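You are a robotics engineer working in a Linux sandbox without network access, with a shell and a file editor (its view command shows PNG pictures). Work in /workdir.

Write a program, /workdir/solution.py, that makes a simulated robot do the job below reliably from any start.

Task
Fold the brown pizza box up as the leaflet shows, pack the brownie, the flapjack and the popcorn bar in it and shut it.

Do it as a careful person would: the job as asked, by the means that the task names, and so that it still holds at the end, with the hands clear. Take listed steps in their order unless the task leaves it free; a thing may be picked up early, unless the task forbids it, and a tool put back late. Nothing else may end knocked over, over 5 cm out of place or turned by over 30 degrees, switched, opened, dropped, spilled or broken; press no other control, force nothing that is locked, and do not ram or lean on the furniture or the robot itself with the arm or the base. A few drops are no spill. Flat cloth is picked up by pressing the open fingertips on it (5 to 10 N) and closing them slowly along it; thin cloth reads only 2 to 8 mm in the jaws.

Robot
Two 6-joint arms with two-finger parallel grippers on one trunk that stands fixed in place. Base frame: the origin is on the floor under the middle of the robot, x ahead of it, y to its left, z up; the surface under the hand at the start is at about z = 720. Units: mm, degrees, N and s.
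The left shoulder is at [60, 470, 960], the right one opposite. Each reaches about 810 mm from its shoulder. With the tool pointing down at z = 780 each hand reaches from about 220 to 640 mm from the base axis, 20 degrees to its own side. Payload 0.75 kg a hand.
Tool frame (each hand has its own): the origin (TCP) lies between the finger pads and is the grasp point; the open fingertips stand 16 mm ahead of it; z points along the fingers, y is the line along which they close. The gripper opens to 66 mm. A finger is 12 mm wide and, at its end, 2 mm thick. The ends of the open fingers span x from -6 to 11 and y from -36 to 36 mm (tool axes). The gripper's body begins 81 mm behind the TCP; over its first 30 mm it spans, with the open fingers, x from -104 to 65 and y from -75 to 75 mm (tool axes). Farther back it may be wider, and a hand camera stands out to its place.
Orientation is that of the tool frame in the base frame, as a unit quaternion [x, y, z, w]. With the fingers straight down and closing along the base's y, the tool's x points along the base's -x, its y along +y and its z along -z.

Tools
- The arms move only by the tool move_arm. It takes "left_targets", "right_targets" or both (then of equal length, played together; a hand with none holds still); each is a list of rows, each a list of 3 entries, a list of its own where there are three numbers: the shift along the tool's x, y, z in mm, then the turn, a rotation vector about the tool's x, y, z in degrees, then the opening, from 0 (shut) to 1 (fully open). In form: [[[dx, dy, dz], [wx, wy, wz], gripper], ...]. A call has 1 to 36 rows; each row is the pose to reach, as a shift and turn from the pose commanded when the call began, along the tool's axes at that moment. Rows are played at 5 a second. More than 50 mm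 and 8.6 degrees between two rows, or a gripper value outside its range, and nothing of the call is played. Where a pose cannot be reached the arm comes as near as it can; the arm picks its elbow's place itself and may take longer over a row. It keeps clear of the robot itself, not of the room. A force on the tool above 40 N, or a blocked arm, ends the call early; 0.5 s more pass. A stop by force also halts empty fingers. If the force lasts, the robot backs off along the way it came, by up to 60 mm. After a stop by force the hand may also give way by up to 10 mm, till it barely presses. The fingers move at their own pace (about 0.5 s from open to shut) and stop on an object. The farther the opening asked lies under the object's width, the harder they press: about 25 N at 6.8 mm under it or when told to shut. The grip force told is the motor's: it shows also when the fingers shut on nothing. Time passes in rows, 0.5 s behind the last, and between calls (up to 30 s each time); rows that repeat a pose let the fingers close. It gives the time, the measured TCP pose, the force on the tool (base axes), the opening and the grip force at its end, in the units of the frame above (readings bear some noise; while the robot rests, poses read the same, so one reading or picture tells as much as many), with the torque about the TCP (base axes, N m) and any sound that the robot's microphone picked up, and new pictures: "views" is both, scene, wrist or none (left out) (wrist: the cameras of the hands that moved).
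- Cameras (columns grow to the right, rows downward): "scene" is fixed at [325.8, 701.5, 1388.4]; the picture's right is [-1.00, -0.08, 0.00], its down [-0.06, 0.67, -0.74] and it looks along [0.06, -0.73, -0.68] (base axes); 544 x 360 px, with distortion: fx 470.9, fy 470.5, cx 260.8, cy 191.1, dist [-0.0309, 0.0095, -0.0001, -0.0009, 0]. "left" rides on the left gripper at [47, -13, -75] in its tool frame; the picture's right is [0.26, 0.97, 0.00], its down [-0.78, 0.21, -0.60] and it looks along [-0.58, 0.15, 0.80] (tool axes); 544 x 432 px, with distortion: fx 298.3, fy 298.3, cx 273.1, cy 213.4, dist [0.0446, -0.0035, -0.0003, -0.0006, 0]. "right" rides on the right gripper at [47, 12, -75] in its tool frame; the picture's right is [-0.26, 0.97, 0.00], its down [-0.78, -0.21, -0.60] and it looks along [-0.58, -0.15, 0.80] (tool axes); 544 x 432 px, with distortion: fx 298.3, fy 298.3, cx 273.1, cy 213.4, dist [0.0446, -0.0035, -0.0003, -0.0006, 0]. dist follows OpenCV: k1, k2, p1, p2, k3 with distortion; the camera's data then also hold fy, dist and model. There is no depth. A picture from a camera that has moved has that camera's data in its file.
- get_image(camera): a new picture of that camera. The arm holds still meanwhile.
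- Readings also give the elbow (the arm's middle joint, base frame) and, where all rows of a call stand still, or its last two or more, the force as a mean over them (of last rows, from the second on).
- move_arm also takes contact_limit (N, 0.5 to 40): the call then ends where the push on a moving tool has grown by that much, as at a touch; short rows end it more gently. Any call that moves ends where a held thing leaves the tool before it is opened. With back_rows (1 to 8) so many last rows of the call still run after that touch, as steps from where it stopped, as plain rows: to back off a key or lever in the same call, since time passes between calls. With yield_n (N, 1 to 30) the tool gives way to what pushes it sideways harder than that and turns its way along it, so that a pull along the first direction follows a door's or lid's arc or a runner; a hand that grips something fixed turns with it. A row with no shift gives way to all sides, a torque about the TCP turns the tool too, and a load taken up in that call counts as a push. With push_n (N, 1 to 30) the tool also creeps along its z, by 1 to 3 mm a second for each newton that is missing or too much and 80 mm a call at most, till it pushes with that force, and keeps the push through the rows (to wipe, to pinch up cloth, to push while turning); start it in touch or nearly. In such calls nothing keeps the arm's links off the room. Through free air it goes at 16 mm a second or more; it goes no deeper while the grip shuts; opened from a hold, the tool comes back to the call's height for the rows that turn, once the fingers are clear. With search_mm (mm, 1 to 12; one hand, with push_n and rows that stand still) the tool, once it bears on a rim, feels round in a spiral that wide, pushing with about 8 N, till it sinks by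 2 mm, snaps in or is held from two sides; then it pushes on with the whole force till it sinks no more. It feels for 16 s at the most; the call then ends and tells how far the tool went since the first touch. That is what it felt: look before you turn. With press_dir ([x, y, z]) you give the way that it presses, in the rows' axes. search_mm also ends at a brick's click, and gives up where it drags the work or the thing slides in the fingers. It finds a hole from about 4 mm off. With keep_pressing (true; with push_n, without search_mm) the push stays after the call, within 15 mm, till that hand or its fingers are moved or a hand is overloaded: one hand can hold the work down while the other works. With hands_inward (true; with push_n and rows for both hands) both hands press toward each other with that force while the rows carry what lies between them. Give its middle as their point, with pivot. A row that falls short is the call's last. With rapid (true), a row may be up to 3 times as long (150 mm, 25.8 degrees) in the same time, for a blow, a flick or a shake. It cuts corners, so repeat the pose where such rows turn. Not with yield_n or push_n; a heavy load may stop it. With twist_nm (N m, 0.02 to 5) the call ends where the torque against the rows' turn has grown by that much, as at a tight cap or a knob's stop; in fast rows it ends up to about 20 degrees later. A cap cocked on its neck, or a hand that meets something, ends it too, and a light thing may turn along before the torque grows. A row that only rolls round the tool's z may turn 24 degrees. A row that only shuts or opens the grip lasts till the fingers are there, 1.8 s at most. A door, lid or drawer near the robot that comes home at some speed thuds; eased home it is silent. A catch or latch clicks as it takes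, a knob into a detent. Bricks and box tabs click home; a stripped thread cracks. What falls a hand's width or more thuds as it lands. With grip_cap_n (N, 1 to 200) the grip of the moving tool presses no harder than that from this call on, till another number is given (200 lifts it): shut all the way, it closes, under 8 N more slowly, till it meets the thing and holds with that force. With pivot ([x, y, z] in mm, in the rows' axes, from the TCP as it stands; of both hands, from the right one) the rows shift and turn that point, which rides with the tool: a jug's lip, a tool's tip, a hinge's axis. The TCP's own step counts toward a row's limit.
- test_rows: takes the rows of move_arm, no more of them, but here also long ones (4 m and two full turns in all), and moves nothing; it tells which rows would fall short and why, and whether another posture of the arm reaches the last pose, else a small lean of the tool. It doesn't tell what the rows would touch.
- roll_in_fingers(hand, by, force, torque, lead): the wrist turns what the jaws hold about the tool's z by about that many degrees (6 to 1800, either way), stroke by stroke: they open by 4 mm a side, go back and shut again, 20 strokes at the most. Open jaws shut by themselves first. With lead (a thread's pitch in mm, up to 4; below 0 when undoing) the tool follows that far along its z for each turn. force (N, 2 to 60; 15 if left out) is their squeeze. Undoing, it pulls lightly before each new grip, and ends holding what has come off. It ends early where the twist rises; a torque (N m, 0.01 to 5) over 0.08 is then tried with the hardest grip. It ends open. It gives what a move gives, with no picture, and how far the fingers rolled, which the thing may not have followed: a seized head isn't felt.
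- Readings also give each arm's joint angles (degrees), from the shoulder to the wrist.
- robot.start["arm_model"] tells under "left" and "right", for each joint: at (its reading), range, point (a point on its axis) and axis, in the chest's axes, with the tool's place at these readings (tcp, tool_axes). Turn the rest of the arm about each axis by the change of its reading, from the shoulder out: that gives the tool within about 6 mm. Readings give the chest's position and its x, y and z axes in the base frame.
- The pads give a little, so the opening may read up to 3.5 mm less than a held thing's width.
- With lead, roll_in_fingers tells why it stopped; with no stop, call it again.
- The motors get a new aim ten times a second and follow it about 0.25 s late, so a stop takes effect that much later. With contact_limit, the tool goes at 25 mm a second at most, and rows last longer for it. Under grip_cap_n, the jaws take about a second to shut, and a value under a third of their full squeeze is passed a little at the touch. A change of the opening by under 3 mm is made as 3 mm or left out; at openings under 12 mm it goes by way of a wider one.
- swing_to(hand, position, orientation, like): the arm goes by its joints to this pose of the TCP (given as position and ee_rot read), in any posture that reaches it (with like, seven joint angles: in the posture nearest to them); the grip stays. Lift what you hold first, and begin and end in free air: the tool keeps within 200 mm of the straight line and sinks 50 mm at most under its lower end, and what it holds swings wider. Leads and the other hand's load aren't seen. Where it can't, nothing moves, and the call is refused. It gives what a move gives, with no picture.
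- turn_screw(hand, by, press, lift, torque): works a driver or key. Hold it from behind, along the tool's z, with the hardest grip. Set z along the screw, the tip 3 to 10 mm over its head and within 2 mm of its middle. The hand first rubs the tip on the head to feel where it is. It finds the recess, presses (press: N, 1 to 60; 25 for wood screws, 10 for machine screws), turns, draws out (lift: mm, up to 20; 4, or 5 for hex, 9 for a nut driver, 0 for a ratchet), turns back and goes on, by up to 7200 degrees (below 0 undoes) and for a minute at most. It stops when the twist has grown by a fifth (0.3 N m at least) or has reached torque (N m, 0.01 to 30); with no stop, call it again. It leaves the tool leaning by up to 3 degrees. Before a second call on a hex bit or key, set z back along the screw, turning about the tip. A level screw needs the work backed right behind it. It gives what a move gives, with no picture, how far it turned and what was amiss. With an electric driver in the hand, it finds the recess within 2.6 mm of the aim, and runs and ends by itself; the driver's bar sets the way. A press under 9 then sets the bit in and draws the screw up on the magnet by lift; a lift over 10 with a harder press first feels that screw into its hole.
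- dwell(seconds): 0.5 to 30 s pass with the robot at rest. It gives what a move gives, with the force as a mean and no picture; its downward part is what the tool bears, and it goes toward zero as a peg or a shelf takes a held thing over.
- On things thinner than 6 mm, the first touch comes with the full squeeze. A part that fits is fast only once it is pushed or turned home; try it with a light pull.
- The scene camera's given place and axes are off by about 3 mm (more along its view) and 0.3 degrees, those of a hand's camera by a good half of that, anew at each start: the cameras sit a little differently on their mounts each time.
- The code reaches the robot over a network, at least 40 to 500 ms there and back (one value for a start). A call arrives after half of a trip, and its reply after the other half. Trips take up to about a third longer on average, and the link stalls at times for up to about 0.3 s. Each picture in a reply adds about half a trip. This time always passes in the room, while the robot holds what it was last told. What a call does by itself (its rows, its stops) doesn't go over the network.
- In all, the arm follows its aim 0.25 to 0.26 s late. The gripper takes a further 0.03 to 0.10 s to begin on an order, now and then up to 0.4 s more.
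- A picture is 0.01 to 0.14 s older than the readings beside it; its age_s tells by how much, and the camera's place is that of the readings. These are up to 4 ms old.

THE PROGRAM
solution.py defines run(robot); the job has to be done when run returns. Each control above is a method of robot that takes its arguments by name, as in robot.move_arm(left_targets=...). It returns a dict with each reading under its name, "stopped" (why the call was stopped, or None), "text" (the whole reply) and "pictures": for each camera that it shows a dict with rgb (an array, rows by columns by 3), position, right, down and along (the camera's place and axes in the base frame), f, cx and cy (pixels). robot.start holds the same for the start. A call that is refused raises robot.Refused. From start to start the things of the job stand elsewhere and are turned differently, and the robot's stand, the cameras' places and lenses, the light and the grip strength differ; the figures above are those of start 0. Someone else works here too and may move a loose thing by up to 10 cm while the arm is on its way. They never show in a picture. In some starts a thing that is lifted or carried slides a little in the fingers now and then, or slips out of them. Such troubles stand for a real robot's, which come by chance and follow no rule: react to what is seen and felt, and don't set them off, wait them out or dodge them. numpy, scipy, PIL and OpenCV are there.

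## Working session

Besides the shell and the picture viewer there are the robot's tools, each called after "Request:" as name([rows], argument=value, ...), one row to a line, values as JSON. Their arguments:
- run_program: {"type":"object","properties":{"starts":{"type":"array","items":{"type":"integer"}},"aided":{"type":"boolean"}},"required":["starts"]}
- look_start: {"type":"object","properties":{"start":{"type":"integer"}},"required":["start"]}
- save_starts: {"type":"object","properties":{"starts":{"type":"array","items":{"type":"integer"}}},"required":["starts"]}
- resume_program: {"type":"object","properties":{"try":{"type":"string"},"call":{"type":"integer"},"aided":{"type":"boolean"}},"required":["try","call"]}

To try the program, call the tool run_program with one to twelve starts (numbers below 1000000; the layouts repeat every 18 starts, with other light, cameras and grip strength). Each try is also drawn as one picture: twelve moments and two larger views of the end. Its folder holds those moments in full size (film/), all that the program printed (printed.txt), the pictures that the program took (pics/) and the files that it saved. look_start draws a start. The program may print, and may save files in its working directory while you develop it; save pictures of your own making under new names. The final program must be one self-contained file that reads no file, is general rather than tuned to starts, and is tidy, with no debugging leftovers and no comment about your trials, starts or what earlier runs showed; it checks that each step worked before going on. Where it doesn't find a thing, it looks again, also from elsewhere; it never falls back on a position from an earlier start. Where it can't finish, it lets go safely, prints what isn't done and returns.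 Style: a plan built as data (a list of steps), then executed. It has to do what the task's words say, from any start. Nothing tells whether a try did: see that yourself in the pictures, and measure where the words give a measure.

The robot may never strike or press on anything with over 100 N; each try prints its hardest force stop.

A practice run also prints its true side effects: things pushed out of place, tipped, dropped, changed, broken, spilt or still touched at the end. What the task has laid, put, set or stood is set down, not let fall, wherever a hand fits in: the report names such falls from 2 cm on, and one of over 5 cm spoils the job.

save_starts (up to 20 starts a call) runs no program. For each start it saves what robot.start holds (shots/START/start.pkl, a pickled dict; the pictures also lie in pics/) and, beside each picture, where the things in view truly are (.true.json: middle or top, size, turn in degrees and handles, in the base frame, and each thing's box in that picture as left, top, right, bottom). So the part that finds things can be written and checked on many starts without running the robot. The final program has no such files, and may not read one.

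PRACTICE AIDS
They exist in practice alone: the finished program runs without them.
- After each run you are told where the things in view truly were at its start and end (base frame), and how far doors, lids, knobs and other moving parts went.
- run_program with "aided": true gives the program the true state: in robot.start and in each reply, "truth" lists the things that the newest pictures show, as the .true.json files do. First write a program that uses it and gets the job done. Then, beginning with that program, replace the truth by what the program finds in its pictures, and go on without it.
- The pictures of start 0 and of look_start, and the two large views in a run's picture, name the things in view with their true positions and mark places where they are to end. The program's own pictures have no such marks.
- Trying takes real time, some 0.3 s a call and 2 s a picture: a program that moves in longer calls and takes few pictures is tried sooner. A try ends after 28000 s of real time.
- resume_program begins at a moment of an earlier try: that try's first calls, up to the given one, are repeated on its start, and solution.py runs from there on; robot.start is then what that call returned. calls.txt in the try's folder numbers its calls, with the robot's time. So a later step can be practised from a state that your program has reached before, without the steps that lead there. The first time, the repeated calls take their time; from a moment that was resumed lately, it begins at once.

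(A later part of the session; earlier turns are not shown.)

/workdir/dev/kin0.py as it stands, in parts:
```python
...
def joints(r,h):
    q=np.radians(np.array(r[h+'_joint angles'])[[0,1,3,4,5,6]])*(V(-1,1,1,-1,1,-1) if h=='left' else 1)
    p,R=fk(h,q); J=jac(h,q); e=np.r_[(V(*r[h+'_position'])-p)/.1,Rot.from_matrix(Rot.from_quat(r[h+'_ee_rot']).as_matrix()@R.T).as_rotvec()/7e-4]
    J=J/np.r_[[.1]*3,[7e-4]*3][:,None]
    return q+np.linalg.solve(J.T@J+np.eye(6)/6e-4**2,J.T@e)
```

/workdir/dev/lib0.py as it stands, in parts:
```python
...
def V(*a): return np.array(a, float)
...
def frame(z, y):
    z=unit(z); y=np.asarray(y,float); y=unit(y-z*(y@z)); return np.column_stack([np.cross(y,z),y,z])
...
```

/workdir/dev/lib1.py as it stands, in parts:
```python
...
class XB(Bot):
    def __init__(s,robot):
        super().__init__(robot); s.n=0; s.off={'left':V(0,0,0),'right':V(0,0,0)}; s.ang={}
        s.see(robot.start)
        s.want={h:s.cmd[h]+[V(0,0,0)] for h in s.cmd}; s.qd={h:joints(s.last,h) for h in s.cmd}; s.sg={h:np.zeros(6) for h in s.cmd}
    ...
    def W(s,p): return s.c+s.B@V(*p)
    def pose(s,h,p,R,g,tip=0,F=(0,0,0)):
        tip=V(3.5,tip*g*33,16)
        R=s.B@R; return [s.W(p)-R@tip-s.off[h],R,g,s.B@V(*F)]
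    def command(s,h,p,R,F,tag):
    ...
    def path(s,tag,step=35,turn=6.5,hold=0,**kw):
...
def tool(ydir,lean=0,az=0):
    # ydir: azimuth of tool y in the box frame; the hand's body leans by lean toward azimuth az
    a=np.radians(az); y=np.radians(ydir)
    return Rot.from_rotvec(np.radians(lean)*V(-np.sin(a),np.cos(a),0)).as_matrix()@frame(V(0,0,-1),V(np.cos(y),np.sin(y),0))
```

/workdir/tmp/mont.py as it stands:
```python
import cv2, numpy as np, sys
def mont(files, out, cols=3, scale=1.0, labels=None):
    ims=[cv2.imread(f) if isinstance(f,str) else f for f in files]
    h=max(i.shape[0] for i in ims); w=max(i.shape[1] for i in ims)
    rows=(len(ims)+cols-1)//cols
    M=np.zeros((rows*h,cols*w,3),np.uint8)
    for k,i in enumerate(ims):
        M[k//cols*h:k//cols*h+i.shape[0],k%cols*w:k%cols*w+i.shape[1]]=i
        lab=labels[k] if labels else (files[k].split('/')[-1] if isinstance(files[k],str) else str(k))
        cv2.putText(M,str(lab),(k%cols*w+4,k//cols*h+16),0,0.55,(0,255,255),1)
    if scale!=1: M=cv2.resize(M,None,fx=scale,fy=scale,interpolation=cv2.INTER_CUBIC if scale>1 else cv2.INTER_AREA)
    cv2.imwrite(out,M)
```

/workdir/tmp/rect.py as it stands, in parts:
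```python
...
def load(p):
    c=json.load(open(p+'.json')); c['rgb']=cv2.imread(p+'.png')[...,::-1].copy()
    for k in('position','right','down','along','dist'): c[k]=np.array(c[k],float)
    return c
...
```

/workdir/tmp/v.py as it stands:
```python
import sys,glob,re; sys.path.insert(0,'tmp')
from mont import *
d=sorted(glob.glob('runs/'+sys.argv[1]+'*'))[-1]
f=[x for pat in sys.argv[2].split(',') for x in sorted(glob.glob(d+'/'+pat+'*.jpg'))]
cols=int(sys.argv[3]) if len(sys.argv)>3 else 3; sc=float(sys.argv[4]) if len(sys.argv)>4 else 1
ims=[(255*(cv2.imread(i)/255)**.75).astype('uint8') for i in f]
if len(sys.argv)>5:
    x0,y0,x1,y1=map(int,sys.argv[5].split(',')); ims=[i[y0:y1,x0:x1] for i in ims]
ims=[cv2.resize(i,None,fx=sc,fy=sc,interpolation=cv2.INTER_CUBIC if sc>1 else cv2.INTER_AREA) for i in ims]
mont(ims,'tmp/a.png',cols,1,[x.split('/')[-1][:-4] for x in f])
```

Request:
run_program(starts=[0], aided=true)

```text
start 0: the program ran to its end; ended at 57 s after 15 calls; force stops 0; side effects: bake box is still touched; picture: runs/006_start0/film.png
truly, at the start (base frame, mm): brown pizza box middle [369.0, -119.0, 721.0], turned -165.0 degrees; brownie middle [451.0, 268.0, 736.0], turned -119.0 degrees; brown pizza box inside top [370.0, -121.0, 723.0], turned -165.0 degrees; flapjack middle [511.0, 232.0, 736.0], turned -123.0 degrees; popcorn bar middle [571.0, 196.0, 736.0], turned -120.0 degrees; brown pizza box front wall middle [339.0, -7.0, 721.0], turned to -0.0 degrees (shut 90.0, open 0.0); brown pizza box wall top middle [331.0, 20.0, 721.0], turned to -0.0 degrees (shut 90.0, open 0.0); brown pizza box right side middle [262.0, -149.0, 721.0], turned to 0.0 degrees (shut 90.0, open 0.0); brown pizza box right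 front ear middle [231.0, -35.0, 721.0], turned to -0.0 degrees (shut 90.0, open 0.0); brown pizza box inner wall middle [324.0, 46.0, 721.0], turned to 0.0 degrees (shut 90.0, open 0.0); brown pizza box left side middle [477.0, -90.0, 721.0], turned to 0.0 degrees (shut 90.0, open 0.0); brown pizza box left front ear middle [445.0, 23.0, 721.0], turned to -0.0 degrees (shut 90.0, open 0.0); brown pizza box back wall middle [400.0, -231.0, 721.0], turned to -0.0 degrees (shut 90.0, open 0.0); brown pizza box right back ear middle [293.0, -260.0, 721.0], turned to 0.0 degrees (shut 90.0, open 0.0); brown pizza box left back ear middle [507.0, -202.0, 721.0], turned to 0.0 degrees (shut 90.0, open 0.0); small baking tray middle [511.0, 232.0, 723.0], turned -121.0 degrees
truly, at the end (base frame, mm): brown pizza box middle [362.0, -126.0, 721.0], turned -169.0 degrees; brownie middle [451.0, 268.0, 736.0], turned -119.0 degrees; brown pizza box inside top [362.0, -127.0, 723.0], turned -169.0 degrees; flapjack middle [511.0, 232.0, 736.0], turned -123.0 degrees; popcorn bar middle [571.0, 196.0, 736.0], turned -120.0 degrees; brown pizza box right side middle [253.0, -147.0, 722.0], turned to 0.2 degrees (shut 90.0, open 0.0); brown pizza box left back ear middle [493.0, -218.0, 722.0], turned to 0.1 degrees (shut 90.0, open 0.0); brown pizza box left side middle [471.0, -104.0, 722.0], turned to 0.8 degrees (shut 90.0, open 0.0); brown pizza box front wall middle [339.0, -12.0, 722.0], turned to 0.0 degrees (shut 90.0, open 0.0); brown pizza box right front ear middle [230.0, -32.0, 722.0], turned to 0.0 degrees (shut 90.0, open 0.0); brown pizza box back wall middle [384.0, -240.0, 721.0], turned to 0.0 degrees (shut 90.0, open 0.0); brown pizza box wall top middle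 [334.0, 16.0, 722.0], turned to -0.0 degrees (shut 90.0, open 0.0); brown pizza box right back ear middle [275.0, -261.0, 722.0], turned to 0.1 degrees (shut 90.0, open 0.0); brown pizza box inner wall middle [329.0, 43.0, 722.0], turned to -0.0 degrees (shut 90.0, open 0.0); brown pizza box left lid wing middle [505.0, -333.0, 722.0], turned to -0.0 degrees (shut 90.0, open 0.0); brown pizza box left front ear middle [448.0, 11.0, 722.0], turned to -0.0 degrees (shut 90.0, open 0.0)
truly, parts that move: brown pizza box front wall turns from 90 (shut) to 0 (open) degrees: -0 at the start, -0 to -0 on the way, 0 at the end; brown pizza box wall top turns from 90 (shut) to 0 (open) degrees: -0 at the start, -0 to -0 on the way, -0 at the end; brown pizza box right side turns from 90 (shut) to 0 (open) degrees: 0 at the start, 0 to 0.2 on the way, 0.2 at the end; brown pizza box right front ear turns from 90 (shut) to 0 (open) degrees: -0 at the start, -0 to -0 on the way, 0 at the end; brown pizza box inner wall turns from 90 (shut) to 0 (open) degrees: 0 at the start, 0 to 0 on the way, -0 at the end; brown pizza box left side turns from 90 (shut) to 0 (open) degrees: 0 at the start, 0 to 1.6 on the way, 0.8 at the end; brown pizza box left front ear turns from 90 (shut) to 0 (open) degrees: -0 at the start, -0 to -0 on the way, -0 at the end; brown pizza box back wall turns from 90 (shut) to 0 (open) degrees: -0 at the start, -0 to -0 on the way, 0 at the end
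```

```bash
cd /workdir; cat runs/006*/log.txt | sed 's/  */ /g'; python3 tmp/v.py 006 'scene_00[389],right_00[568]' 3 0.8
```

```text
1 above l: e[-2.4 -2.5 0.9] F[ 3. -9. 2.] g0.0 r: e[-0.9 1.4 0.8] F[12. 3. 0.] g66.0 
2 above l: e[-3.9 -1.9 0.2] F[ -0. -11. 4.] g0.0 r: e[-0.1 -1.1 0.1] F[16. 5. 2.] g66.0 
3 down l: e[-4.2 0.1 0. ] F[-1. 4. 12.] g0.0 r: e[-3.1 -0.9 4.1] F[4. 2. 8.] g64.8 box [369.0, -120.0, 721.0] -165.0 t0 
4 edge r: e[-0.8 0.9 4.9] F[-17. -3. 0.] g66.0 box [369.0, -120.0, 721.0] -165.0 t0 
5 a10 r: e[ 2.6 5.6 -1.7] F[-19. -2. -6.] g66.0 box [365.0, -122.0, 721.0] -167.0 t0 LS=2
6 a25 r: e[10.7 -0.6 -6.9] F[-13. -4. -5.] g66.0 box [362.0, -126.0, 721.0] -169.0 t0 LS=1
7 a50 r: e[ 8.1 -1.1 -6.3] F[-12. -3. -5.] g66.0 box [362.0, -126.0, 721.0] -169.0 t0 LS=1
8 a90 r: e[-0.6 -0.8 -1.1] F[-11. -3. -4.] g66.0 box [362.0, -126.0, 721.0] -169.0 t0 LS=1
9 rel r: e[-0. -1.5 0.5] F[13. 4. 3.] g66.0 box [362.0, -126.0, 721.0] -169.0 t0 LS=1
10 wait r: e[-0.8 -1.3 0.3] F[10. 3. 2.] g66.0 box [362.0, -126.0, 721.0] -169.0 t0 LS=1
11 a120 r: e[-0.1 0.1 -0.5] F[-11. -2. -4.] g66.0 box [362.0, -126.0, 721.0] -169.0 t0 LS=1
12 rel r: e[-0.8 -1.5 0.3] F[14. 4. 2.] g66.0 box [362.0, -126.0, 721.0] -169.0 t0 LS=1
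13 a150 r: e[-0.7 -0.5 1. ] F[-6. -2. -1.] g66.0 box [362.0, -126.0, 721.0] -169.0 t0 LS=1
14 rel r: e[ 0.3 -1.5 0.2] F[14. 3. 2.] g66.0 box [362.0, -126.0, 721.0] -169.0 t0 LS=1
15 wait r: e[-0.7 -0.8 1.2] F[-6. -2. -4.] g66.0 box [362.0, -126.0, 721.0] -169.0 t0 LS=1
```

View /workdir/tmp/a.png

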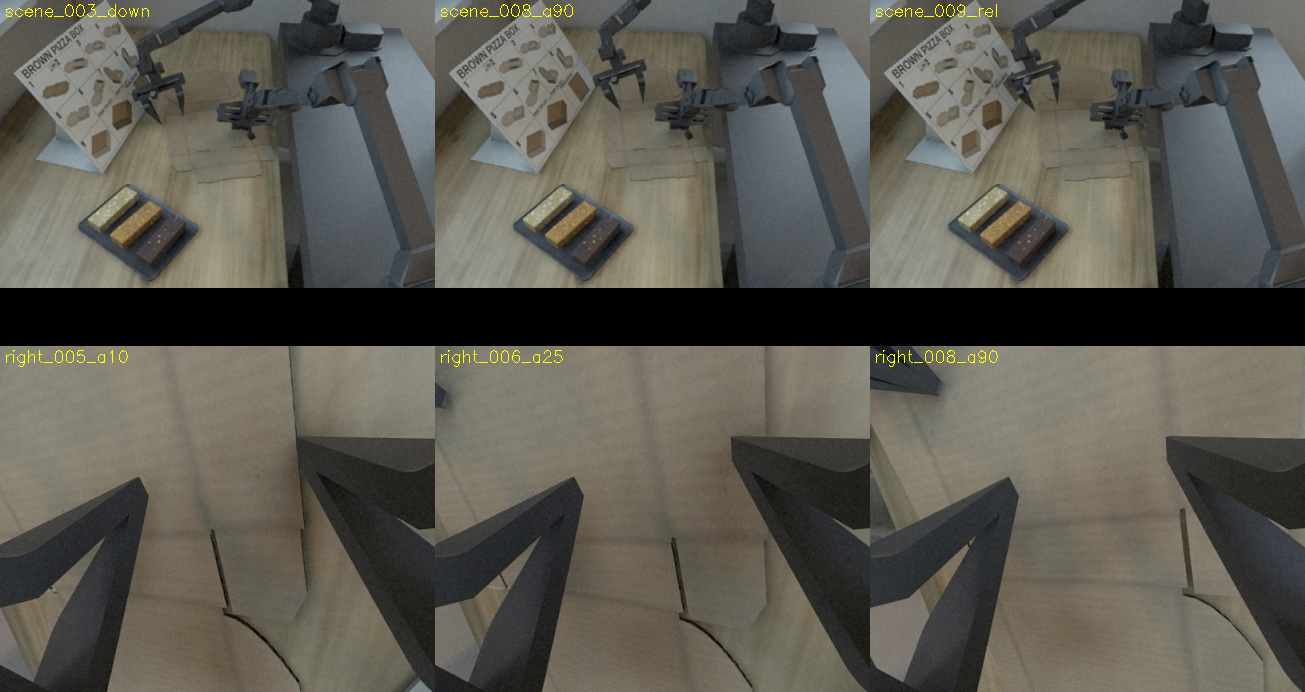

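```bash
cd /workdir
python3 - <<'E'
s=open('dev/lib1.py').read()
s=s.replace("R=s.B@R; return [s.W(p)-R@tip-s.off[h],R,g,s.B@V(*F)]","R=s.B@R; return [s.W(p)-R@tip-s.off[h],s.dR[h].T@R,g,s.B@V(*F)]")
s=s.replace("s.ang={}\n","s.ang={}; s.dR={h:np.eye(3) for h in s.cmd}\n")
open('dev/lib1.py','w').write(s)
E
cat > dev/e3.py <<'E'
def run(robot):
    b=XB(robot); b.off={'left':V(0,0,-4),'right':V(-1,1,-2)}; b.dR['right']=Rot.from_rotvec([-2,-.7,-2],degrees=True).as_matrix(); v=50
    RL=tool(180,38,-75); RR=tool(180,25,130)
    L=lambda *p,F=(0,0,0): b.pose('left',p,RL,0.0,0,F)
    R=lambda *p,F=(0,0,0): b.pose('right',p,RR,1.0,1,F)
    def P(z,a,g,gc,f):
        w=b.pose('right',(-82,v,z),tool(180,3-a,180),g/66,-1,(0,0,-f)); w[2]=gc/66; return w
    b.path('above',right=[P(100,0,60,60,0),P(15,0,60,60,0)])
    b.path('down',right=[P(3,0,60,60,0),P(3,0,60,60,15)],step=6,hold=2,views='wrist')
    b.path('pinch',right=[P(3,0,54,50,15)],hold=4,views='wrist')
    for a in(5,15,30,45,60):
        b.path(f'a{a}',right=[P(3,a,54,50,15)],turn=3,hold=1,views='both')
    b.path('open',right=[P(3,60,64,64,10)],hold=3,views='both')
    b.path('up',right=[P(60,60,64,64,0),P(80,20,64,64,0),R(-145,v,80)],views='both')
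    b.path('above',right=[R(-145,v,80),R(-145,v,20)],left=[L(30,-80,100),L(45,-10,25)])
    b.path('down',right=[R(-145,v,4)],left=[L(45,-10,3),L(45,-10,3,F=(0,0,-22))],step=6,hold=2,views='both')
    def arc(a,r,f=0): c,s=np.cos(np.radians(a)),np.sin(np.radians(a)); return R(-86.5-r*c,v,r*s+1)
    b.path('a90',right=[R(-125,v,4)]+[arc(a,36) for a in(20,40,60,70,80,90)],step=6,hold=2,views='both')
    b.path('rel',right=[R(-145,v,38)],step=6,hold=2,views='both')
    b.path('wait',right=[R(-145,v,38)],hold=25,views='both')
    b.path('a120',right=[R(-100,v,25)]+[arc(a,33) for a in(90,105,120)],step=5,hold=2,views='both')
    b.path('rel',right=[R(-145,v,30)],step=6,hold=2,views='both')
    b.path('a150',right=[R(-100,v,25)]+[arc(a,33) for a in(90,105,120,135,150)],step=5,hold=2,views='both')
    b.path('rel',right=[arc(120,33),R(-145,v,30)],step=6,hold=2,views='both')
    b.path('wait',right=[R(-145,v,38)],hold=30,views='both')
E
cat dev/lib0.py dev/kin0.py dev/lib1.py dev/e3.py > solution.py; python3 tmp/dry.py 0 2>&1 | tail -1
```

```text
Exception: unreachable up right [ 476.  -147.   821.5] [ 43.5  29.6 106.7 -67.2  16.4 178.5]
```

Request:
run_program(starts=[0], aided=true)

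```text
start 0: the program crashed; ended at 13 s after 6 calls; force stops 0; side effects: bake box is still touched; picture: runs/007_start0/film.png
truly, at the start (base frame, mm): brown pizza box middle [369.0, -119.0, 721.0], turned -165.0 degrees; brownie middle [451.0, 268.0, 736.0], turned -119.0 degrees; brown pizza box inside top [370.0, -121.0, 723.0], turned -165.0 degrees; flapjack middle [511.0, 232.0, 736.0], turned -123.0 degrees; popcorn bar middle [571.0, 196.0, 736.0], turned -120.0 degrees; brown pizza box front wall middle [339.0, -7.0, 721.0], turned to -0.0 degrees (shut 90.0, open 0.0); brown pizza box wall top middle [331.0, 20.0, 721.0], turned to -0.0 degrees (shut 90.0, open 0.0); brown pizza box right side middle [262.0, -149.0, 721.0], turned to 0.0 degrees (shut 90.0, open 0.0); brown pizza box right front ear middle [231.0, -35.0, 721.0], turned to -0.0 degrees (shut 90.0, open 0.0); brown pizza box inner wall middle [324.0, 46.0, 721.0], turned to 0.0 degrees (shut 90.0, open 0.0); brown pizza box left side middle [477.0, -90.0, 721.0], turned to 0.0 degrees (shut 90.0, open 0.0); brown pizza box left front ear middle [445.0, 23.0, 721.0], turned to -0.0 degrees (shut 90.0, open 0.0); brown pizza box back wall middle [400.0, -231.0, 721.0], turned to -0.0 degrees (shut 90.0, open 0.0); brown pizza box right back ear middle [293.0, -260.0, 721.0], turned to 0.0 degrees (shut 90.0, open 0.0); brown pizza box left back ear middle [507.0, -202.0, 721.0], turned to 0.0 degrees (shut 90.0, open 0.0); small baking tray middle [511.0, 232.0, 723.0], turned -121.0 degrees
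truly, at the end (base frame, mm): brown pizza box middle [357.0, -125.0, 721.0], turned -165.0 degrees; brownie middle [451.0, 268.0, 736.0], turned -119.0 degrees; brown pizza box inside top [358.0, -126.0, 723.0], turned -165.0 degrees; flapjack middle [511.0, 232.0, 736.0], turned -123.0 degrees; popcorn bar middle [571.0, 196.0, 736.0], turned -120.0 degrees; brown pizza box left side middle [465.0, -96.0, 722.0], turned to 0.1 degrees (shut 90.0, open 0.0); brown pizza box left back ear middle [494.0, -208.0, 722.0], turned to 0.0 degrees (shut 90.0, open 0.0); brown pizza box back wall middle [387.0, -237.0, 721.0], turned to 0.0 degrees (shut 90.0, open 0.0); brown pizza box left lid wing middle [514.0, -322.0, 722.0], turned to 0.0 degrees (shut 90.0, open 0.0); brown pizza box left front ear middle [435.0, 17.0, 722.0], turned to -0.0 degrees (shut 90.0, open 0.0); brown pizza box lid middle [415.0, -344.0, 722.0], turned to -0.0 degrees (shut 90.0, open 0.0); brown pizza box front wall middle [328.0, -12.0, 722.0], turned to 0.0 degrees (shut 90.0, open 0.0); leaflet middle [692.0, -143.0, 853.0], turned -100.0 degrees; brown pizza box right side middle [250.0, -153.0, 722.0], turned to 0.0 degrees (shut 90.0, open 0.0); brown pizza box right back ear middle [280.0, -265.0, 722.0], turned to 0.0 degrees (shut 90.0, open 0.0); brown pizza box wall top middle [321.0, 15.0, 722.0], turned to 0.0 degrees (shut 90.0, open 0.0)
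truly, parts that move: brown pizza box front wall turns from 90 (shut) to 0 (open) degrees: -0 at the start, -0 to -0 on the way, 0 at the end; brown pizza box wall top turns from 90 (shut) to 0 (open) degrees: -0 at the start, -0 to -0 on the way, 0 at the end; brown pizza box right side turns from 90 (shut) to 0 (open) degrees: 0 at the start, 0 to 0 on the way, 0 at the end; brown pizza box right front ear turns from 90 (shut) to 0 (open) degrees: -0 at the start, -0 to -0 on the way, -0 at the end; brown pizza box inner wall turns from 90 (shut) to 0 (open) degrees: 0 at the start, 0 to 0 on the way, 0 at the end; brown pizza box left side turns from 90 (shut) to 0 (open) degrees: 0 at the start, 0 to 0.1 on the way, 0.1 at the end; brown pizza box left front ear turns from 90 (shut) to 0 (open) degrees: -0 at the start, -0 to -0 on the way, -0 at the end; brown pizza box back wall turns from 90 (shut) to 0 (open) degrees: -0 at the start, -0 to -0 on the way, 0 at the end
Traceback (most recent call last):
  File "solution.py", line 123, in run
    b.path(f'a{a}',right=[P(3,a,54,50,15)],turn=3,hold=1,views='both')
    ~~~~~~^^^^^^^^^^^^^^^^^^^^^^^^^^^^^^^^^^^^^^^^^^^^^^^^^^^^^^^^^^^^
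  File "solution.py", line 89, in path
    rows[h]=[[*s.command(h,p,R,F,tag),min(1,max(0,g))] for p,R,g,F in rows[h]]
               ~~~~~~~~~^^^^^^^^^^^^^
  File "solution.py", line 74, in command
    if not okq(q): raise Exception(f'unreachable {tag} {h} {p} {np.degrees(q)}')
                   ^^^^^^^^^^^^^^^^^^^^^^^^^^^^^^^^^^^^^^^^^^^^^^^^^^^^^^^^^^^^^
Exception: unreachable a45 right [ 466.8 -151.7  752.9] [ 42.6  38.2 104.4 -62.   13.5 174.3]
```

```bash
cd /workdir; cat runs/007*/log.txt | sed 's/  */ /g'; python3 tmp/v.py 007 'scene_00[68],scene_014,right_00[368]' 3 0.8
```

```text
1 above r: e[-1. 0.5 0.1] F[2. 1. 2.] g60.0 
2 down r: e[-1.1 0.6 -1.2] F[ 4. 2. 14.] g59.4 box [369.0, -119.0, 721.0] -165.0 t0 
3 pinch r: e[-3.6 1.1 -1.7] F[-15. -5. 2.] g51.0 box [368.0, -120.0, 721.0] -165.0 t0 
4 a5 r: e[-0.3 1.7 -2. ] F[-11. -4. 3.] g49.8 box [365.0, -121.0, 721.0] -165.0 t0 
5 a15 r: e[ 1.6 3.3 -2.2] F[-11. -2. 2.] g49.5 box [361.0, -123.0, 721.0] -165.0 t0 
6 a30 r: e[ 2.7 3.2 -1.8] F[-9. -3. 1.] g49.5 box [357.0, -125.0, 721.0] -165.0 t0 
```

View /workdir/tmp/a.png

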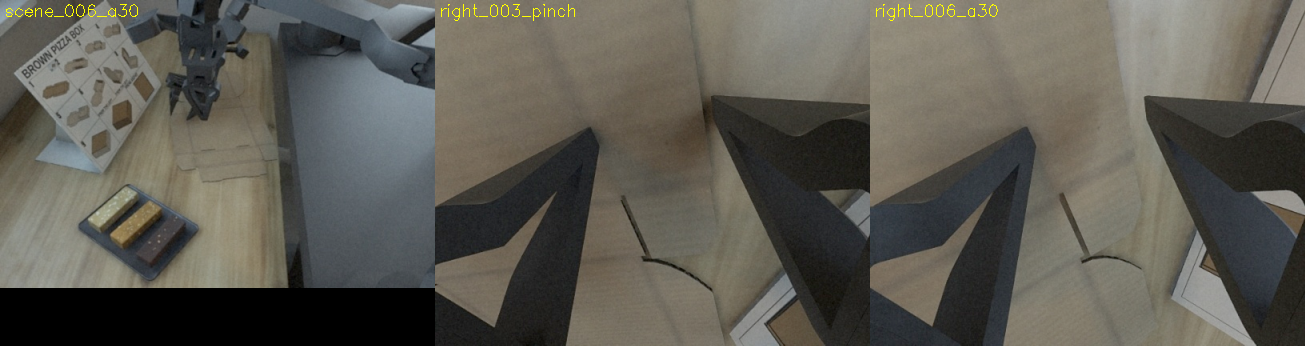

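```bash
cd /workdir
mkdir -p src && cat > src/p1_kin.py <<'E'
"""Folds the pizza box, packs the three bars and shuts the lid.

Lengths are in mm, forces in N; angles are in degrees, joint angles in radians.
"""
import cv2
import numpy as np
from scipy.spatial.transform import Rotation

TABLE_Z = 720.0
HANDS = ("left", "right")


# ---------------------------------------------------------------- geometry

def vec(*values):
    return np.array(values, float)


def unit(v):
    return v / np.maximum(np.linalg.norm(v, axis=-1, keepdims=True), 1e-9)


def sin(angle):
    return np.sin(np.radians(angle))


def cos(angle):
    return np.cos(np.radians(angle))


def spin(rotvec):
    """Rotation matrix of a rotation vector in radians."""
    return cv2.Rodrigues(np.asarray(rotvec, float))[0]


def turn(axis, angle):
    return spin(np.radians(angle) * np.asarray(axis, float))


def rotvec(matrix):
    return Rotation.from_matrix(matrix).as_rotvec()


X, Y, Z = np.eye(3)


# -------------------------------------------------------------- kinematics

SHOULDER = {"left": vec(60, 470, 960), "right": vec(60, -470, 960)}
UPPER_ARM, FOREARM, HAND_LENGTH = vec(59.55, 0, 300), 300.0, 199.75
JOINT_SIGNS = {"left": vec(-1, 1, 1, -1, 1, -1), "right": np.ones(6)}
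JOINT_LOW = np.radians([-170, -98, 24, -170, 8, -171])
JOINT_HIGH = np.radians([170, 68, 168, 170, 122, 171])
FULL_OPEN = 66.0


def chain(hand, q):
    """Tool position and rotation, and a point and an axis for each joint."""
    waist = spin(Z * q[0])
    fore = waist @ spin(Y * (q[1] + q[2]))
    rolled = fore @ spin(Z * q[3])
    rot = rolled @ spin(Y * q[4]) @ spin(Z * q[5])
    shoulder = SHOULDER[hand]
    elbow = shoulder + waist @ spin(Y * q[1]) @ UPPER_ARM
    wrist = elbow + FOREARM * fore[:, 2]
    points = np.array([shoulder, shoulder, elbow, wrist, wrist, wrist])
    axes = np.array([Z, waist[:, 1], waist[:, 1], fore[:, 2], rolled[:, 1], rot[:, 2]])
    return wrist + HAND_LENGTH * rot[:, 2], rot, points, axes


def forward(hand, q):
    return chain(hand, q)[:2]


def jacobian(hand, q, point=(0, 0, 0)):
    pos, rot, points, axes = chain(hand, q)
    return np.vstack([np.cross(axes, pos + rot @ point - points).T, axes.T])


def inverse(hand, pos, rot):
    """Joint angles with the elbow up; a pose beyond reach gives a stretched arm."""
    wrist = pos - HAND_LENGTH * rot[:, 2] - SHOULDER[hand]
    upper, crank = np.linalg.norm(UPPER_ARM), np.arctan2(UPPER_ARM[0], UPPER_ARM[2])
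    bend = np.arccos(np.clip((wrist @ wrist - upper ** 2 - FOREARM ** 2) / (2 * upper * FOREARM), -1, 1))
    waist = np.arctan2(wrist[1], wrist[0])
    lift = (np.arctan2(np.hypot(*wrist[:2]), wrist[2]) - crank
            - np.arctan2(FOREARM * np.sin(bend), upper + FOREARM * np.cos(bend)))
    m = (spin(Z * waist) @ spin(Y * (lift + bend + crank))).T @ rot
    return vec(waist, lift, bend + crank, np.arctan2(m[1, 2], m[0, 2]),
               np.arccos(np.clip(m[2, 2], -1, 1)), np.arctan2(m[2, 1], -m[2, 0]))


def within_limits(q):
    return bool(np.all(q >= JOINT_LOW) and np.all(q <= JOINT_HIGH))


def read_joints(reply, hand):
    """The joint readings, sharpened with the finer reading of the tool's pose."""
    q = np.radians(np.delete(reply[hand + "_joint angles"], 2)) * JOINT_SIGNS[hand]
    pos, rot = forward(hand, q)
    read_rot = Rotation.from_quat(reply[hand + "_ee_rot"]).as_matrix()
    noise = np.repeat([0.1, 7e-4], 3)
    error = np.r_[reply[hand + "_position"] - pos, rotvec(read_rot @ rot.T)] / noise
    jac = jacobian(hand, q) / noise[:, None]
    return q + np.linalg.solve(jac.T @ jac + np.eye(6) / 6e-4 ** 2, jac.T @ error)


E
cat > src/p2_box.py <<'E'
# ----------------------------------------------------------- the box's shape
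# Box frame: origin on the table under the middle of the bottom, u across the
# box, v toward the lid, z up. "near" is the side at +u, "far" the one at -u.

CARD = 2.8
SIDE_U, EAR_V, WALL_V, WALL = 86.5, 88.2, 91.6, 49.2
LID_V, FLAP_V, WING_U = 140.9, 313.8, 82.5


def mirrored(half):
    return half + [(-u, v) for u, v in half[::-1]]


def panel_table():
    """Name, parent and outline of each panel; the outline's last side is its hinge."""
    rows = [
        ("bottom", None, mirrored([(SIDE_U, -WALL_V), (SIDE_U, WALL_V)])),
        ("front", "bottom", mirrored([(SIDE_U, -WALL_V), (SIDE_U, -140.6)])),
        ("top", "front", mirrored([(83.0, -140.6), (83.0, -147.5)])),
        ("inner", "top", mirrored([(82.5, -147.5), (82.5, -192.7)])),
        ("back", "bottom", mirrored([(SIDE_U, WALL_V), (SIDE_U, LID_V)])),
        ("lid", "back", mirrored([(WING_U, LID_V), (WING_U, FLAP_V)])),
        ("flap", "lid", mirrored([(76.0, FLAP_V), (66.0, 352.5)])),
    ]
    for side, sign in (("near", 1), ("far", -1)):
        for name, parent, outline in (
                (" side", "bottom", [(SIDE_U, -EAR_V), (135.7, -EAR_V), (135.7, EAR_V), (SIDE_U, EAR_V)]),
                (" front ear", side + " side", [(88.8, -EAR_V), (88.8, -147), (123, -147), (134, -127), (134, -EAR_V)]),
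                (" back ear", side + " side", [(88.8, EAR_V), (88.8, 143.6), (123, 143.6), (134, 124), (134, EAR_V)]),
                (" wing", "lid", [(WING_U, 145), (100, 157), (112, 172), (121, 191), (121, 296), (WING_U, 310)])):
            rows.append((side + name, parent, [(sign * u, v) for u, v in outline]))
    return rows


class Panel:
    def __init__(self, name, parent, outline):
        self.name, self.parent = name, parent
        self.corners = np.array([(u, v, CARD / 2) for u, v in outline])
        outward = unit(np.cross(np.roll(self.corners, -1, 0) - self.corners, Z))
        self.outward = outward * np.sign(outward[0] @ (self.corners[0] - self.corners.mean(0)))
        self.axis = np.cross(Z, self.outward[-1])


PANELS = [Panel(*row) for row in panel_table()]
INDEX = {panel.name: i for i, panel in enumerate(PANELS)}
PARENT = np.array([INDEX.get(panel.parent, 0) for panel in PANELS])
SLOTS = [((sign * 30, v), (sign * 66, v), out) for sign in (1, -1) for v, out in ((-87.0, Y), (-82.2, -Y))]


class Box:
    """The box's place (x, y, yaw) followed by the angle of each hinge."""
    SIZE = 2 + len(PANELS)

    def __init__(self, state):
        self.state = np.array(state, float)
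        self.yaw = self.state[2]
        self.origin, self.axes = vec(*self.state[:2], TABLE_Z), turn(Z, self.yaw)
        rots, shifts = [self.axes], [self.origin]
        for panel, parent, angle in zip(PANELS[1:], PARENT[1:], self.state[3:]):
            rots.append(rots[parent] @ turn(panel.axis, angle))
            shifts.append(shifts[parent] + (rots[parent] - rots[-1]) @ panel.corners[0])
        self.rots, self.shifts = np.array(rots), np.array(shifts)

    def __getitem__(self, name):
        return self.state[2 + INDEX[name]]

    def folded(self, angles):
        state = self.state.copy()
        for name, angle in angles.items():
            state[2 + INDEX[name]] = angle
        return Box(state)

    def to_base(self, point):
        return self.origin + np.asarray(point, float) @ self.axes.T

    def to_box(self, point):
        return (point - self.origin) @ self.axes

    def on_panel(self, name, u, v, above=0.0):
        """Where the blank's point (u, v) now lies, in the box frame."""
        i = INDEX[name]
        return self.to_box(self.rots[i] @ vec(u, v, CARD / 2 + above) + self.shifts[i])

    def corners(self, name):
        i = INDEX[name]
        return PANELS[i].corners @ self.rots[i].T + self.shifts[i]

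    def hides(self, eye, points):
        """Which of the points lie behind a panel, seen from the eye."""
        hidden = np.zeros(len(points), bool)
        distance = np.linalg.norm(points - eye, axis=1)
        for panel, rot, shift in zip(PANELS, self.rots, self.shifts):
            start, ends = (eye - shift) @ rot, (points - shift) @ rot
            share = (CARD / 2 - start[2]) / (ends[:, 2] - start[2] + 1e-9)
            hits = start + share[:, None] * (ends - start)
            inside = (((hits[:, None] - panel.corners) * panel.outward).sum(2) < 1.0).all(1)
            hidden |= inside & (share > 0) & ((1 - share) * distance > 0) & (abs(ends[:, 2] - CARD / 2) > CARD)
        return hidden


class Strokes:
    """The box's cut edges and creases, divided into short straight strokes."""
    LENGTH, SAMPLES = 17.0, 9

    def __init__(self):
        sides = [(0, vec(*a, CARD / 2), vec(*b, CARD / 2), out, False) for a, b, out in SLOTS]
        for i, panel in enumerate(PANELS):
            children = [child for child in PANELS if child.parent == panel.name]
            for k, (a, b, out) in enumerate(zip(panel.corners, np.roll(panel.corners, -1, 0), panel.outward)):
                if not any(child.outward[-1] @ out < -0.999 for child in children):
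                    sides.append((i, a, b, out, k == len(panel.corners) - 1))
        rows = []
        for i, a, b, out, crease in sides:
            count = round(np.linalg.norm(b - a) / self.LENGTH)
            for k in range(count):
                shares = (k + np.linspace(0.08, 0.92, self.SAMPLES)) / count
                rows.append((i, a + shares[:, None] * (b - a), out, crease))
        self.panel, self.points, self.outward, self.crease = map(np.array, zip(*rows))

    def seen_from(self, box, eye):
        """Both rims of each stroke in its panel's frame, and which strokes show as dark lines."""
        sight = np.einsum("nij,ni->nj", box.rots[self.panel], eye - box.shifts[self.panel]) - self.points.mean(1)
        face = np.sign(sight[:, 2])
        cut_shows = ((sight * self.outward).sum(1) > 0) & ~self.crease
        bend = np.r_[0, box.state[3:]][self.panel]
        inset = np.where(self.crease & (face > 0), np.tan(np.radians(np.clip(bend, 0, 120)) / 2), 0)
        upper = self.points + (CARD / 2 * (face[:, None] * Z - inset[:, None] * self.outward))[:, None]
        lower = upper - (CARD * face * cut_shows)[:, None, None] * Z
        return np.stack([upper, lower], 1), self.crease & (abs(bend) < 25)

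    def place(self, box, rims, chosen):
        panel = self.panel[chosen]
        return np.einsum("nij,nabj->nabi", box.rots[panel], rims[chosen]) + box.shifts[panel][:, None, None]


STROKES = Strokes()


E
cat > src/p3_view.py <<'E'
# ----------------------------------------------------------------- pictures

TIP = vec(3.5, 0, 16)


def block(xs, ys, zs):
    return np.array([(x, y, z) for x in xs for y in ys for z in zs], float)


def finger_shape(sign, opening):
    sections = (((-1.5, 9), (0, 2), 16), ((-24, 21), (5, 27), -38), ((-30, 21), (5, 27), -72))
    return np.vstack([block(xs, [sign * (opening / 2 + y) for y in ys], [z]) for xs, ys, z in sections])


def hand_shapes(opening):
    """Convex pieces of a hand in its tool frame, the two fingers first."""
    return [finger_shape(1, opening), finger_shape(-1, opening), block((-40, 24), (-76, 76), (-72, -100)),
            block((-50, 22), (-26, 26), (-100, -215)), block((-112, -45), (-24, 24), (-92, -145)),
            block((20, 66), (-24, 24), (-68, -98))]


class View:
    """One picture with its camera's place, and how strongly lines show in it."""

    def __init__(self, name, reply):
        picture = reply["pictures"][name]
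        self.name, self.rgb = name, np.asarray(picture["rgb"], np.uint8)
        self.lens = np.array([[picture["f"], 0, picture["cx"]],
                              [0, picture.get("fy", picture["f"]), picture["cy"]], [0, 0, 1]])
        self.distortion = np.array(picture.get("dist", np.zeros(5)), float)
        self.eye = np.array(picture["position"], float)
        self.axes = spin(rotvec(np.column_stack([picture[key] for key in ("right", "down", "along")])))
        self.joints = {hand: read_joints(reply, hand) for hand in HANDS}
        self.opening = {hand: reply[hand + "_grip_width"] for hand in HANDS}
        pos, rot = forward(name, self.joints[name]) if name in HANDS else (np.zeros(3), np.eye(3))
        self.mount = (self.eye - pos) @ rot, rot.T @ self.axes
        self.clear = np.ones(self.rgb.shape[:2], np.uint8)
        self.filter()

    def filter(self):
        red, green, blue = np.log(self.rgb.astype(np.float32) + 8).transpose(2, 0, 1)
        light = (red + green + blue) / 3
        slopes = []
        for channel, blur, least in ((light, 1.1, 2e-3), (green - blue, 1.6, 7e-4), (red - green, 1.6, 5e-4)):
            down, across = np.gradient(cv2.GaussianBlur(channel, (0, 0), blur))
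            noise = max(1.5 * min(np.median(abs(across)), np.median(abs(down))), least)
            slopes.append((across / noise, down / noise))
        self.slopes = [np.dstack(part).astype(np.float32) for part in zip(*slopes)]
        self.bends = []
        for blur in (1.6, 3.2):
            down, across = np.gradient(cv2.GaussianBlur(light, (0, 0), blur))
            bend = np.dstack([np.gradient(across, axis=1), np.gradient(across, axis=0), np.gradient(down, axis=0)])
            self.bends.append((bend * blur ** 2 / 0.003).astype(np.float32))

    def project(self, points):
        local = (points - self.eye) @ self.axes
        x, y = np.moveaxis(local[..., :2] / np.maximum(local[..., 2:], 1.0), -1, 0)
        k1, k2, p1, p2 = self.distortion[:4]
        r = np.minimum(x * x + y * y, 2.5)
        gain = 1 + k1 * r + k2 * r * r + np.clip(2 * (p1 * y + p2 * x), -0.01, 0.01)
        return np.stack([x * gain + p2 * r, y * gain + p1 * r], -1) * self.lens.diagonal()[:2] + self.lens[:2, 2]

    def cover(self, shapes):
        """Marks the pixels as unusable that these convex shapes may hide."""
        self.clear[:] = 1
        for shape in shapes:
            depth = (shape - self.eye) @ self.axes[:, 2] - 8
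            ahead = depth > 0
            cuts = [a + (b - a) * da / (da - db) for a, da in zip(shape[ahead], depth[ahead])
                    for b, db in zip(shape[~ahead], depth[~ahead])]
            if ahead.any():
                pixels = np.clip(self.project(np.array([*shape[ahead], *cuts])), -2e4, 2e4)
                cv2.fillConvexPoly(self.clear, cv2.convexHull(pixels.astype(np.int32)), 0)
        self.clear = cv2.erode(self.clear, np.ones((11, 11), np.uint8), borderValue=0)

    @staticmethod
    def sample(image, pixels):
        flat = pixels.reshape(-1, 2).astype(np.float32)
        grid = np.resize(flat, (-(-len(flat) // 512), 512, 2))
        values = cv2.remap(image, grid, None, cv2.INTER_LINEAR).reshape(-1, *image.shape[2:])
        return values[:len(flat)].reshape(pixels.shape[:-1] + image.shape[2:])

    def strength(self, pixels, dark):
        """How far strokes (..., rim, sample, 2) stand out of the noise; nan where they are covered."""
        along = pixels[..., 0, -1, :] - pixels[..., 0, 0, :]
        ny, nx = np.moveaxis(unit(along) * (1, -1), -1, 0)
        across, down = (self.sample(slope, pixels).mean(-2) for slope in self.slopes)
        step = np.linalg.norm(across * nx[..., None, None] + down * ny[..., None, None], axis=-1)
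        fine, coarse = (self.sample(bend, pixels[..., 0, :, :]).mean(-2) for bend in self.bends)
        share = np.clip(np.linalg.norm(along, axis=-1) / 12 - 0.7, 0, 1)[..., None]
        valley = ((fine + share * (coarse - fine)) * np.stack([nx * nx, 2 * nx * ny, ny * ny], -1)).sum(-1)
        usable = self.sample(self.clear, pixels[..., 0, ::4, :]).all(-1)
        return np.where(usable, np.where(dark, np.maximum(valley, 0), np.sqrt(step).mean(-1) ** 2), np.nan)

    def offsets(self, pixels, dark, reach):
        """For each stroke its normal, the way along that to the line in the picture, and a weight."""
        normal = unit(pixels[:, 0, -1] - pixels[:, 0, 0])[:, ::-1] * (-1, 1)
        ways = np.linspace(-1, 1, 41) * np.maximum(2.5 * reach, 4)[:, None]
        shifted = pixels[:, None] + (ways[..., None] * normal[:, None])[:, :, None, None]
        level = self.strength(shifted, dark[:, None])
        before, here, after = level[:, :-2], level[:, 1:-1], level[:, 2:]
        merit = np.where((here >= before) & (here > after), conviction(here) * here ** 0.25, 0)
        best = (merit * np.exp(-0.5 * (ways[:, 1:-1] / np.maximum(1.3 * reach, 2)[:, None]) ** 2)).argmax(1)
        rows = np.arange(len(best))
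        a, b, c = before[rows, best], here[rows, best], after[rows, best]
        way = ways[rows, best + 1] + (ways[:, 1] - ways[:, 0]) * 0.5 * (a - c) / (a - 2 * b + c - 1e-9)
        found = merit[rows, best] > 0
        return normal, np.where(found, way, 0), np.where(found, conviction(b), 0)


def conviction(strength):
    return strength ** 3 / (strength ** 3 + 2.5 ** 3)


E
cat > tmp/base.py <<'E'
import glob,pickle,sys,time
sys.path.insert(0,'/workdir/tmp')
for f in sorted(glob.glob('/workdir/src/p*.py')): exec(compile(open(f).read(),f,'exec'))
from mont import mont
np.set_printoptions(precision=2,suppress=True,linewidth=220)
def loadall(p):
    L=[]
    with open(p,'rb') as f:
        while 1:
            try: L.append(pickle.load(f))
            except EOFError: return L
E
cat > tmp/fing.py <<'E'
exec(open('tmp/base.py').read())
from scipy.optimize import least_squares
views=[View(h,pickle.load(open(f'shots/{i}/start.pkl','rb'))) for i in range(18) for h in HANDS]
def model(m):
    a=vec(m[0],m[2],m[3]); b=vec(m[1],m[2],m[4]); c=a+vec(0,m[5],0); L=[(a,b)]
    for k in range(3): L+=[(b+vec(m[6],.105,-1)*9*k,b+vec(m[6],.105,-1)*9*(k+1)),(c+vec(m[7],m[8],-1)*9*k,c+vec(m[7],m[8],-1)*9*(k+1))]
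    P=np.array([p+np.linspace(.15,.85,9)[:,None]*(q-p) for p,q in L]); P=np.vstack([P,P*(1,-1,1)]); return np.stack([P,P],1)
x=np.r_[8.5,-.9,33.3,16,16,1.4,-.38,.19,.36,np.zeros(108)]
def pix(x):
    P=model(x[:9]); o=[]
    for i,v in enumerate(views): v.eye=v.mount[0]+x[9+3*i:12+3*i]; v.axes=v.mount[1]; o.append(v.project(P))
    return o
for reach in(8,6,4,2,1.5):
    p0=pix(x); M=[]
    for v,p in zip(views,p0):
        sl=v.slopes; v.slopes=[s/6 for s in sl]; M.append(v.offsets(p,np.zeros(len(p),bool),np.full(len(p),reach))); v.slopes=sl
    def res(x): return np.r_[np.concatenate([(((p-q).mean((1,2))*n).sum(1)-d)*w/(.2*reach) for p,q,(n,d,w) in zip(pix(x),p0,M)]),x[9:]/3]
    s=least_squares(res,x,loss='soft_l1',max_nfev=8); x=s.x; print(x[:9],np.std(s.fun[:-108])*.2*reach)
e=x[9:].reshape(-1,3); print(e.std(0),abs(e).max(0)); T=np.array([v.eye for v in views]); print(T[::2].mean(0),T[::2].std(0),T[1::2].mean(0),T[1::2].std(0)); print(np.abs(s.fun[:-108]).reshape(36,-1).max(1)*.3)
E
python3 tmp/fing.py
```

```text
[ 8.5  -1.77 33.19 16.49 16.83  1.6  -0.34  0.13  0.46] 2.8313533502988855
[ 8.49 -1.77 33.22 16.49 16.83  1.6  -0.36  0.17  0.51] 2.238680017830615
[ 8.22 -1.63 33.3  16.84 16.7   2.11 -0.37  0.19  0.48] 0.9686655991567348
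[ 8.09 -1.61 33.25 16.88 16.41  2.41 -0.37  0.2   0.45] 0.3717036948160466
[ 8.02 -1.59 33.21 16.95 16.26  2.6  -0.37  0.2   0.44] 0.2426884343491518
[1.66 1.47 1.68] [3.6  3.14 3.67]
[ 47.45 -12.16 -75.88] [1.43 1.08 1.67] [ 47.16  12.2  -75.39] [1.58 0.98 1.52]
[0.46 0.66 0.5  0.59 0.68 0.6  0.33 0.21 0.57 0.24 0.48 0.71 0.24 0.37 0.94 0.31 0.41 0.48 0.45 0.25 0.32 1.29 0.35 0.37 0.47 0.36 0.41 0.4  0.75 0.32 0.25 0.7  0.6  0.45 0.21 0.33]
```

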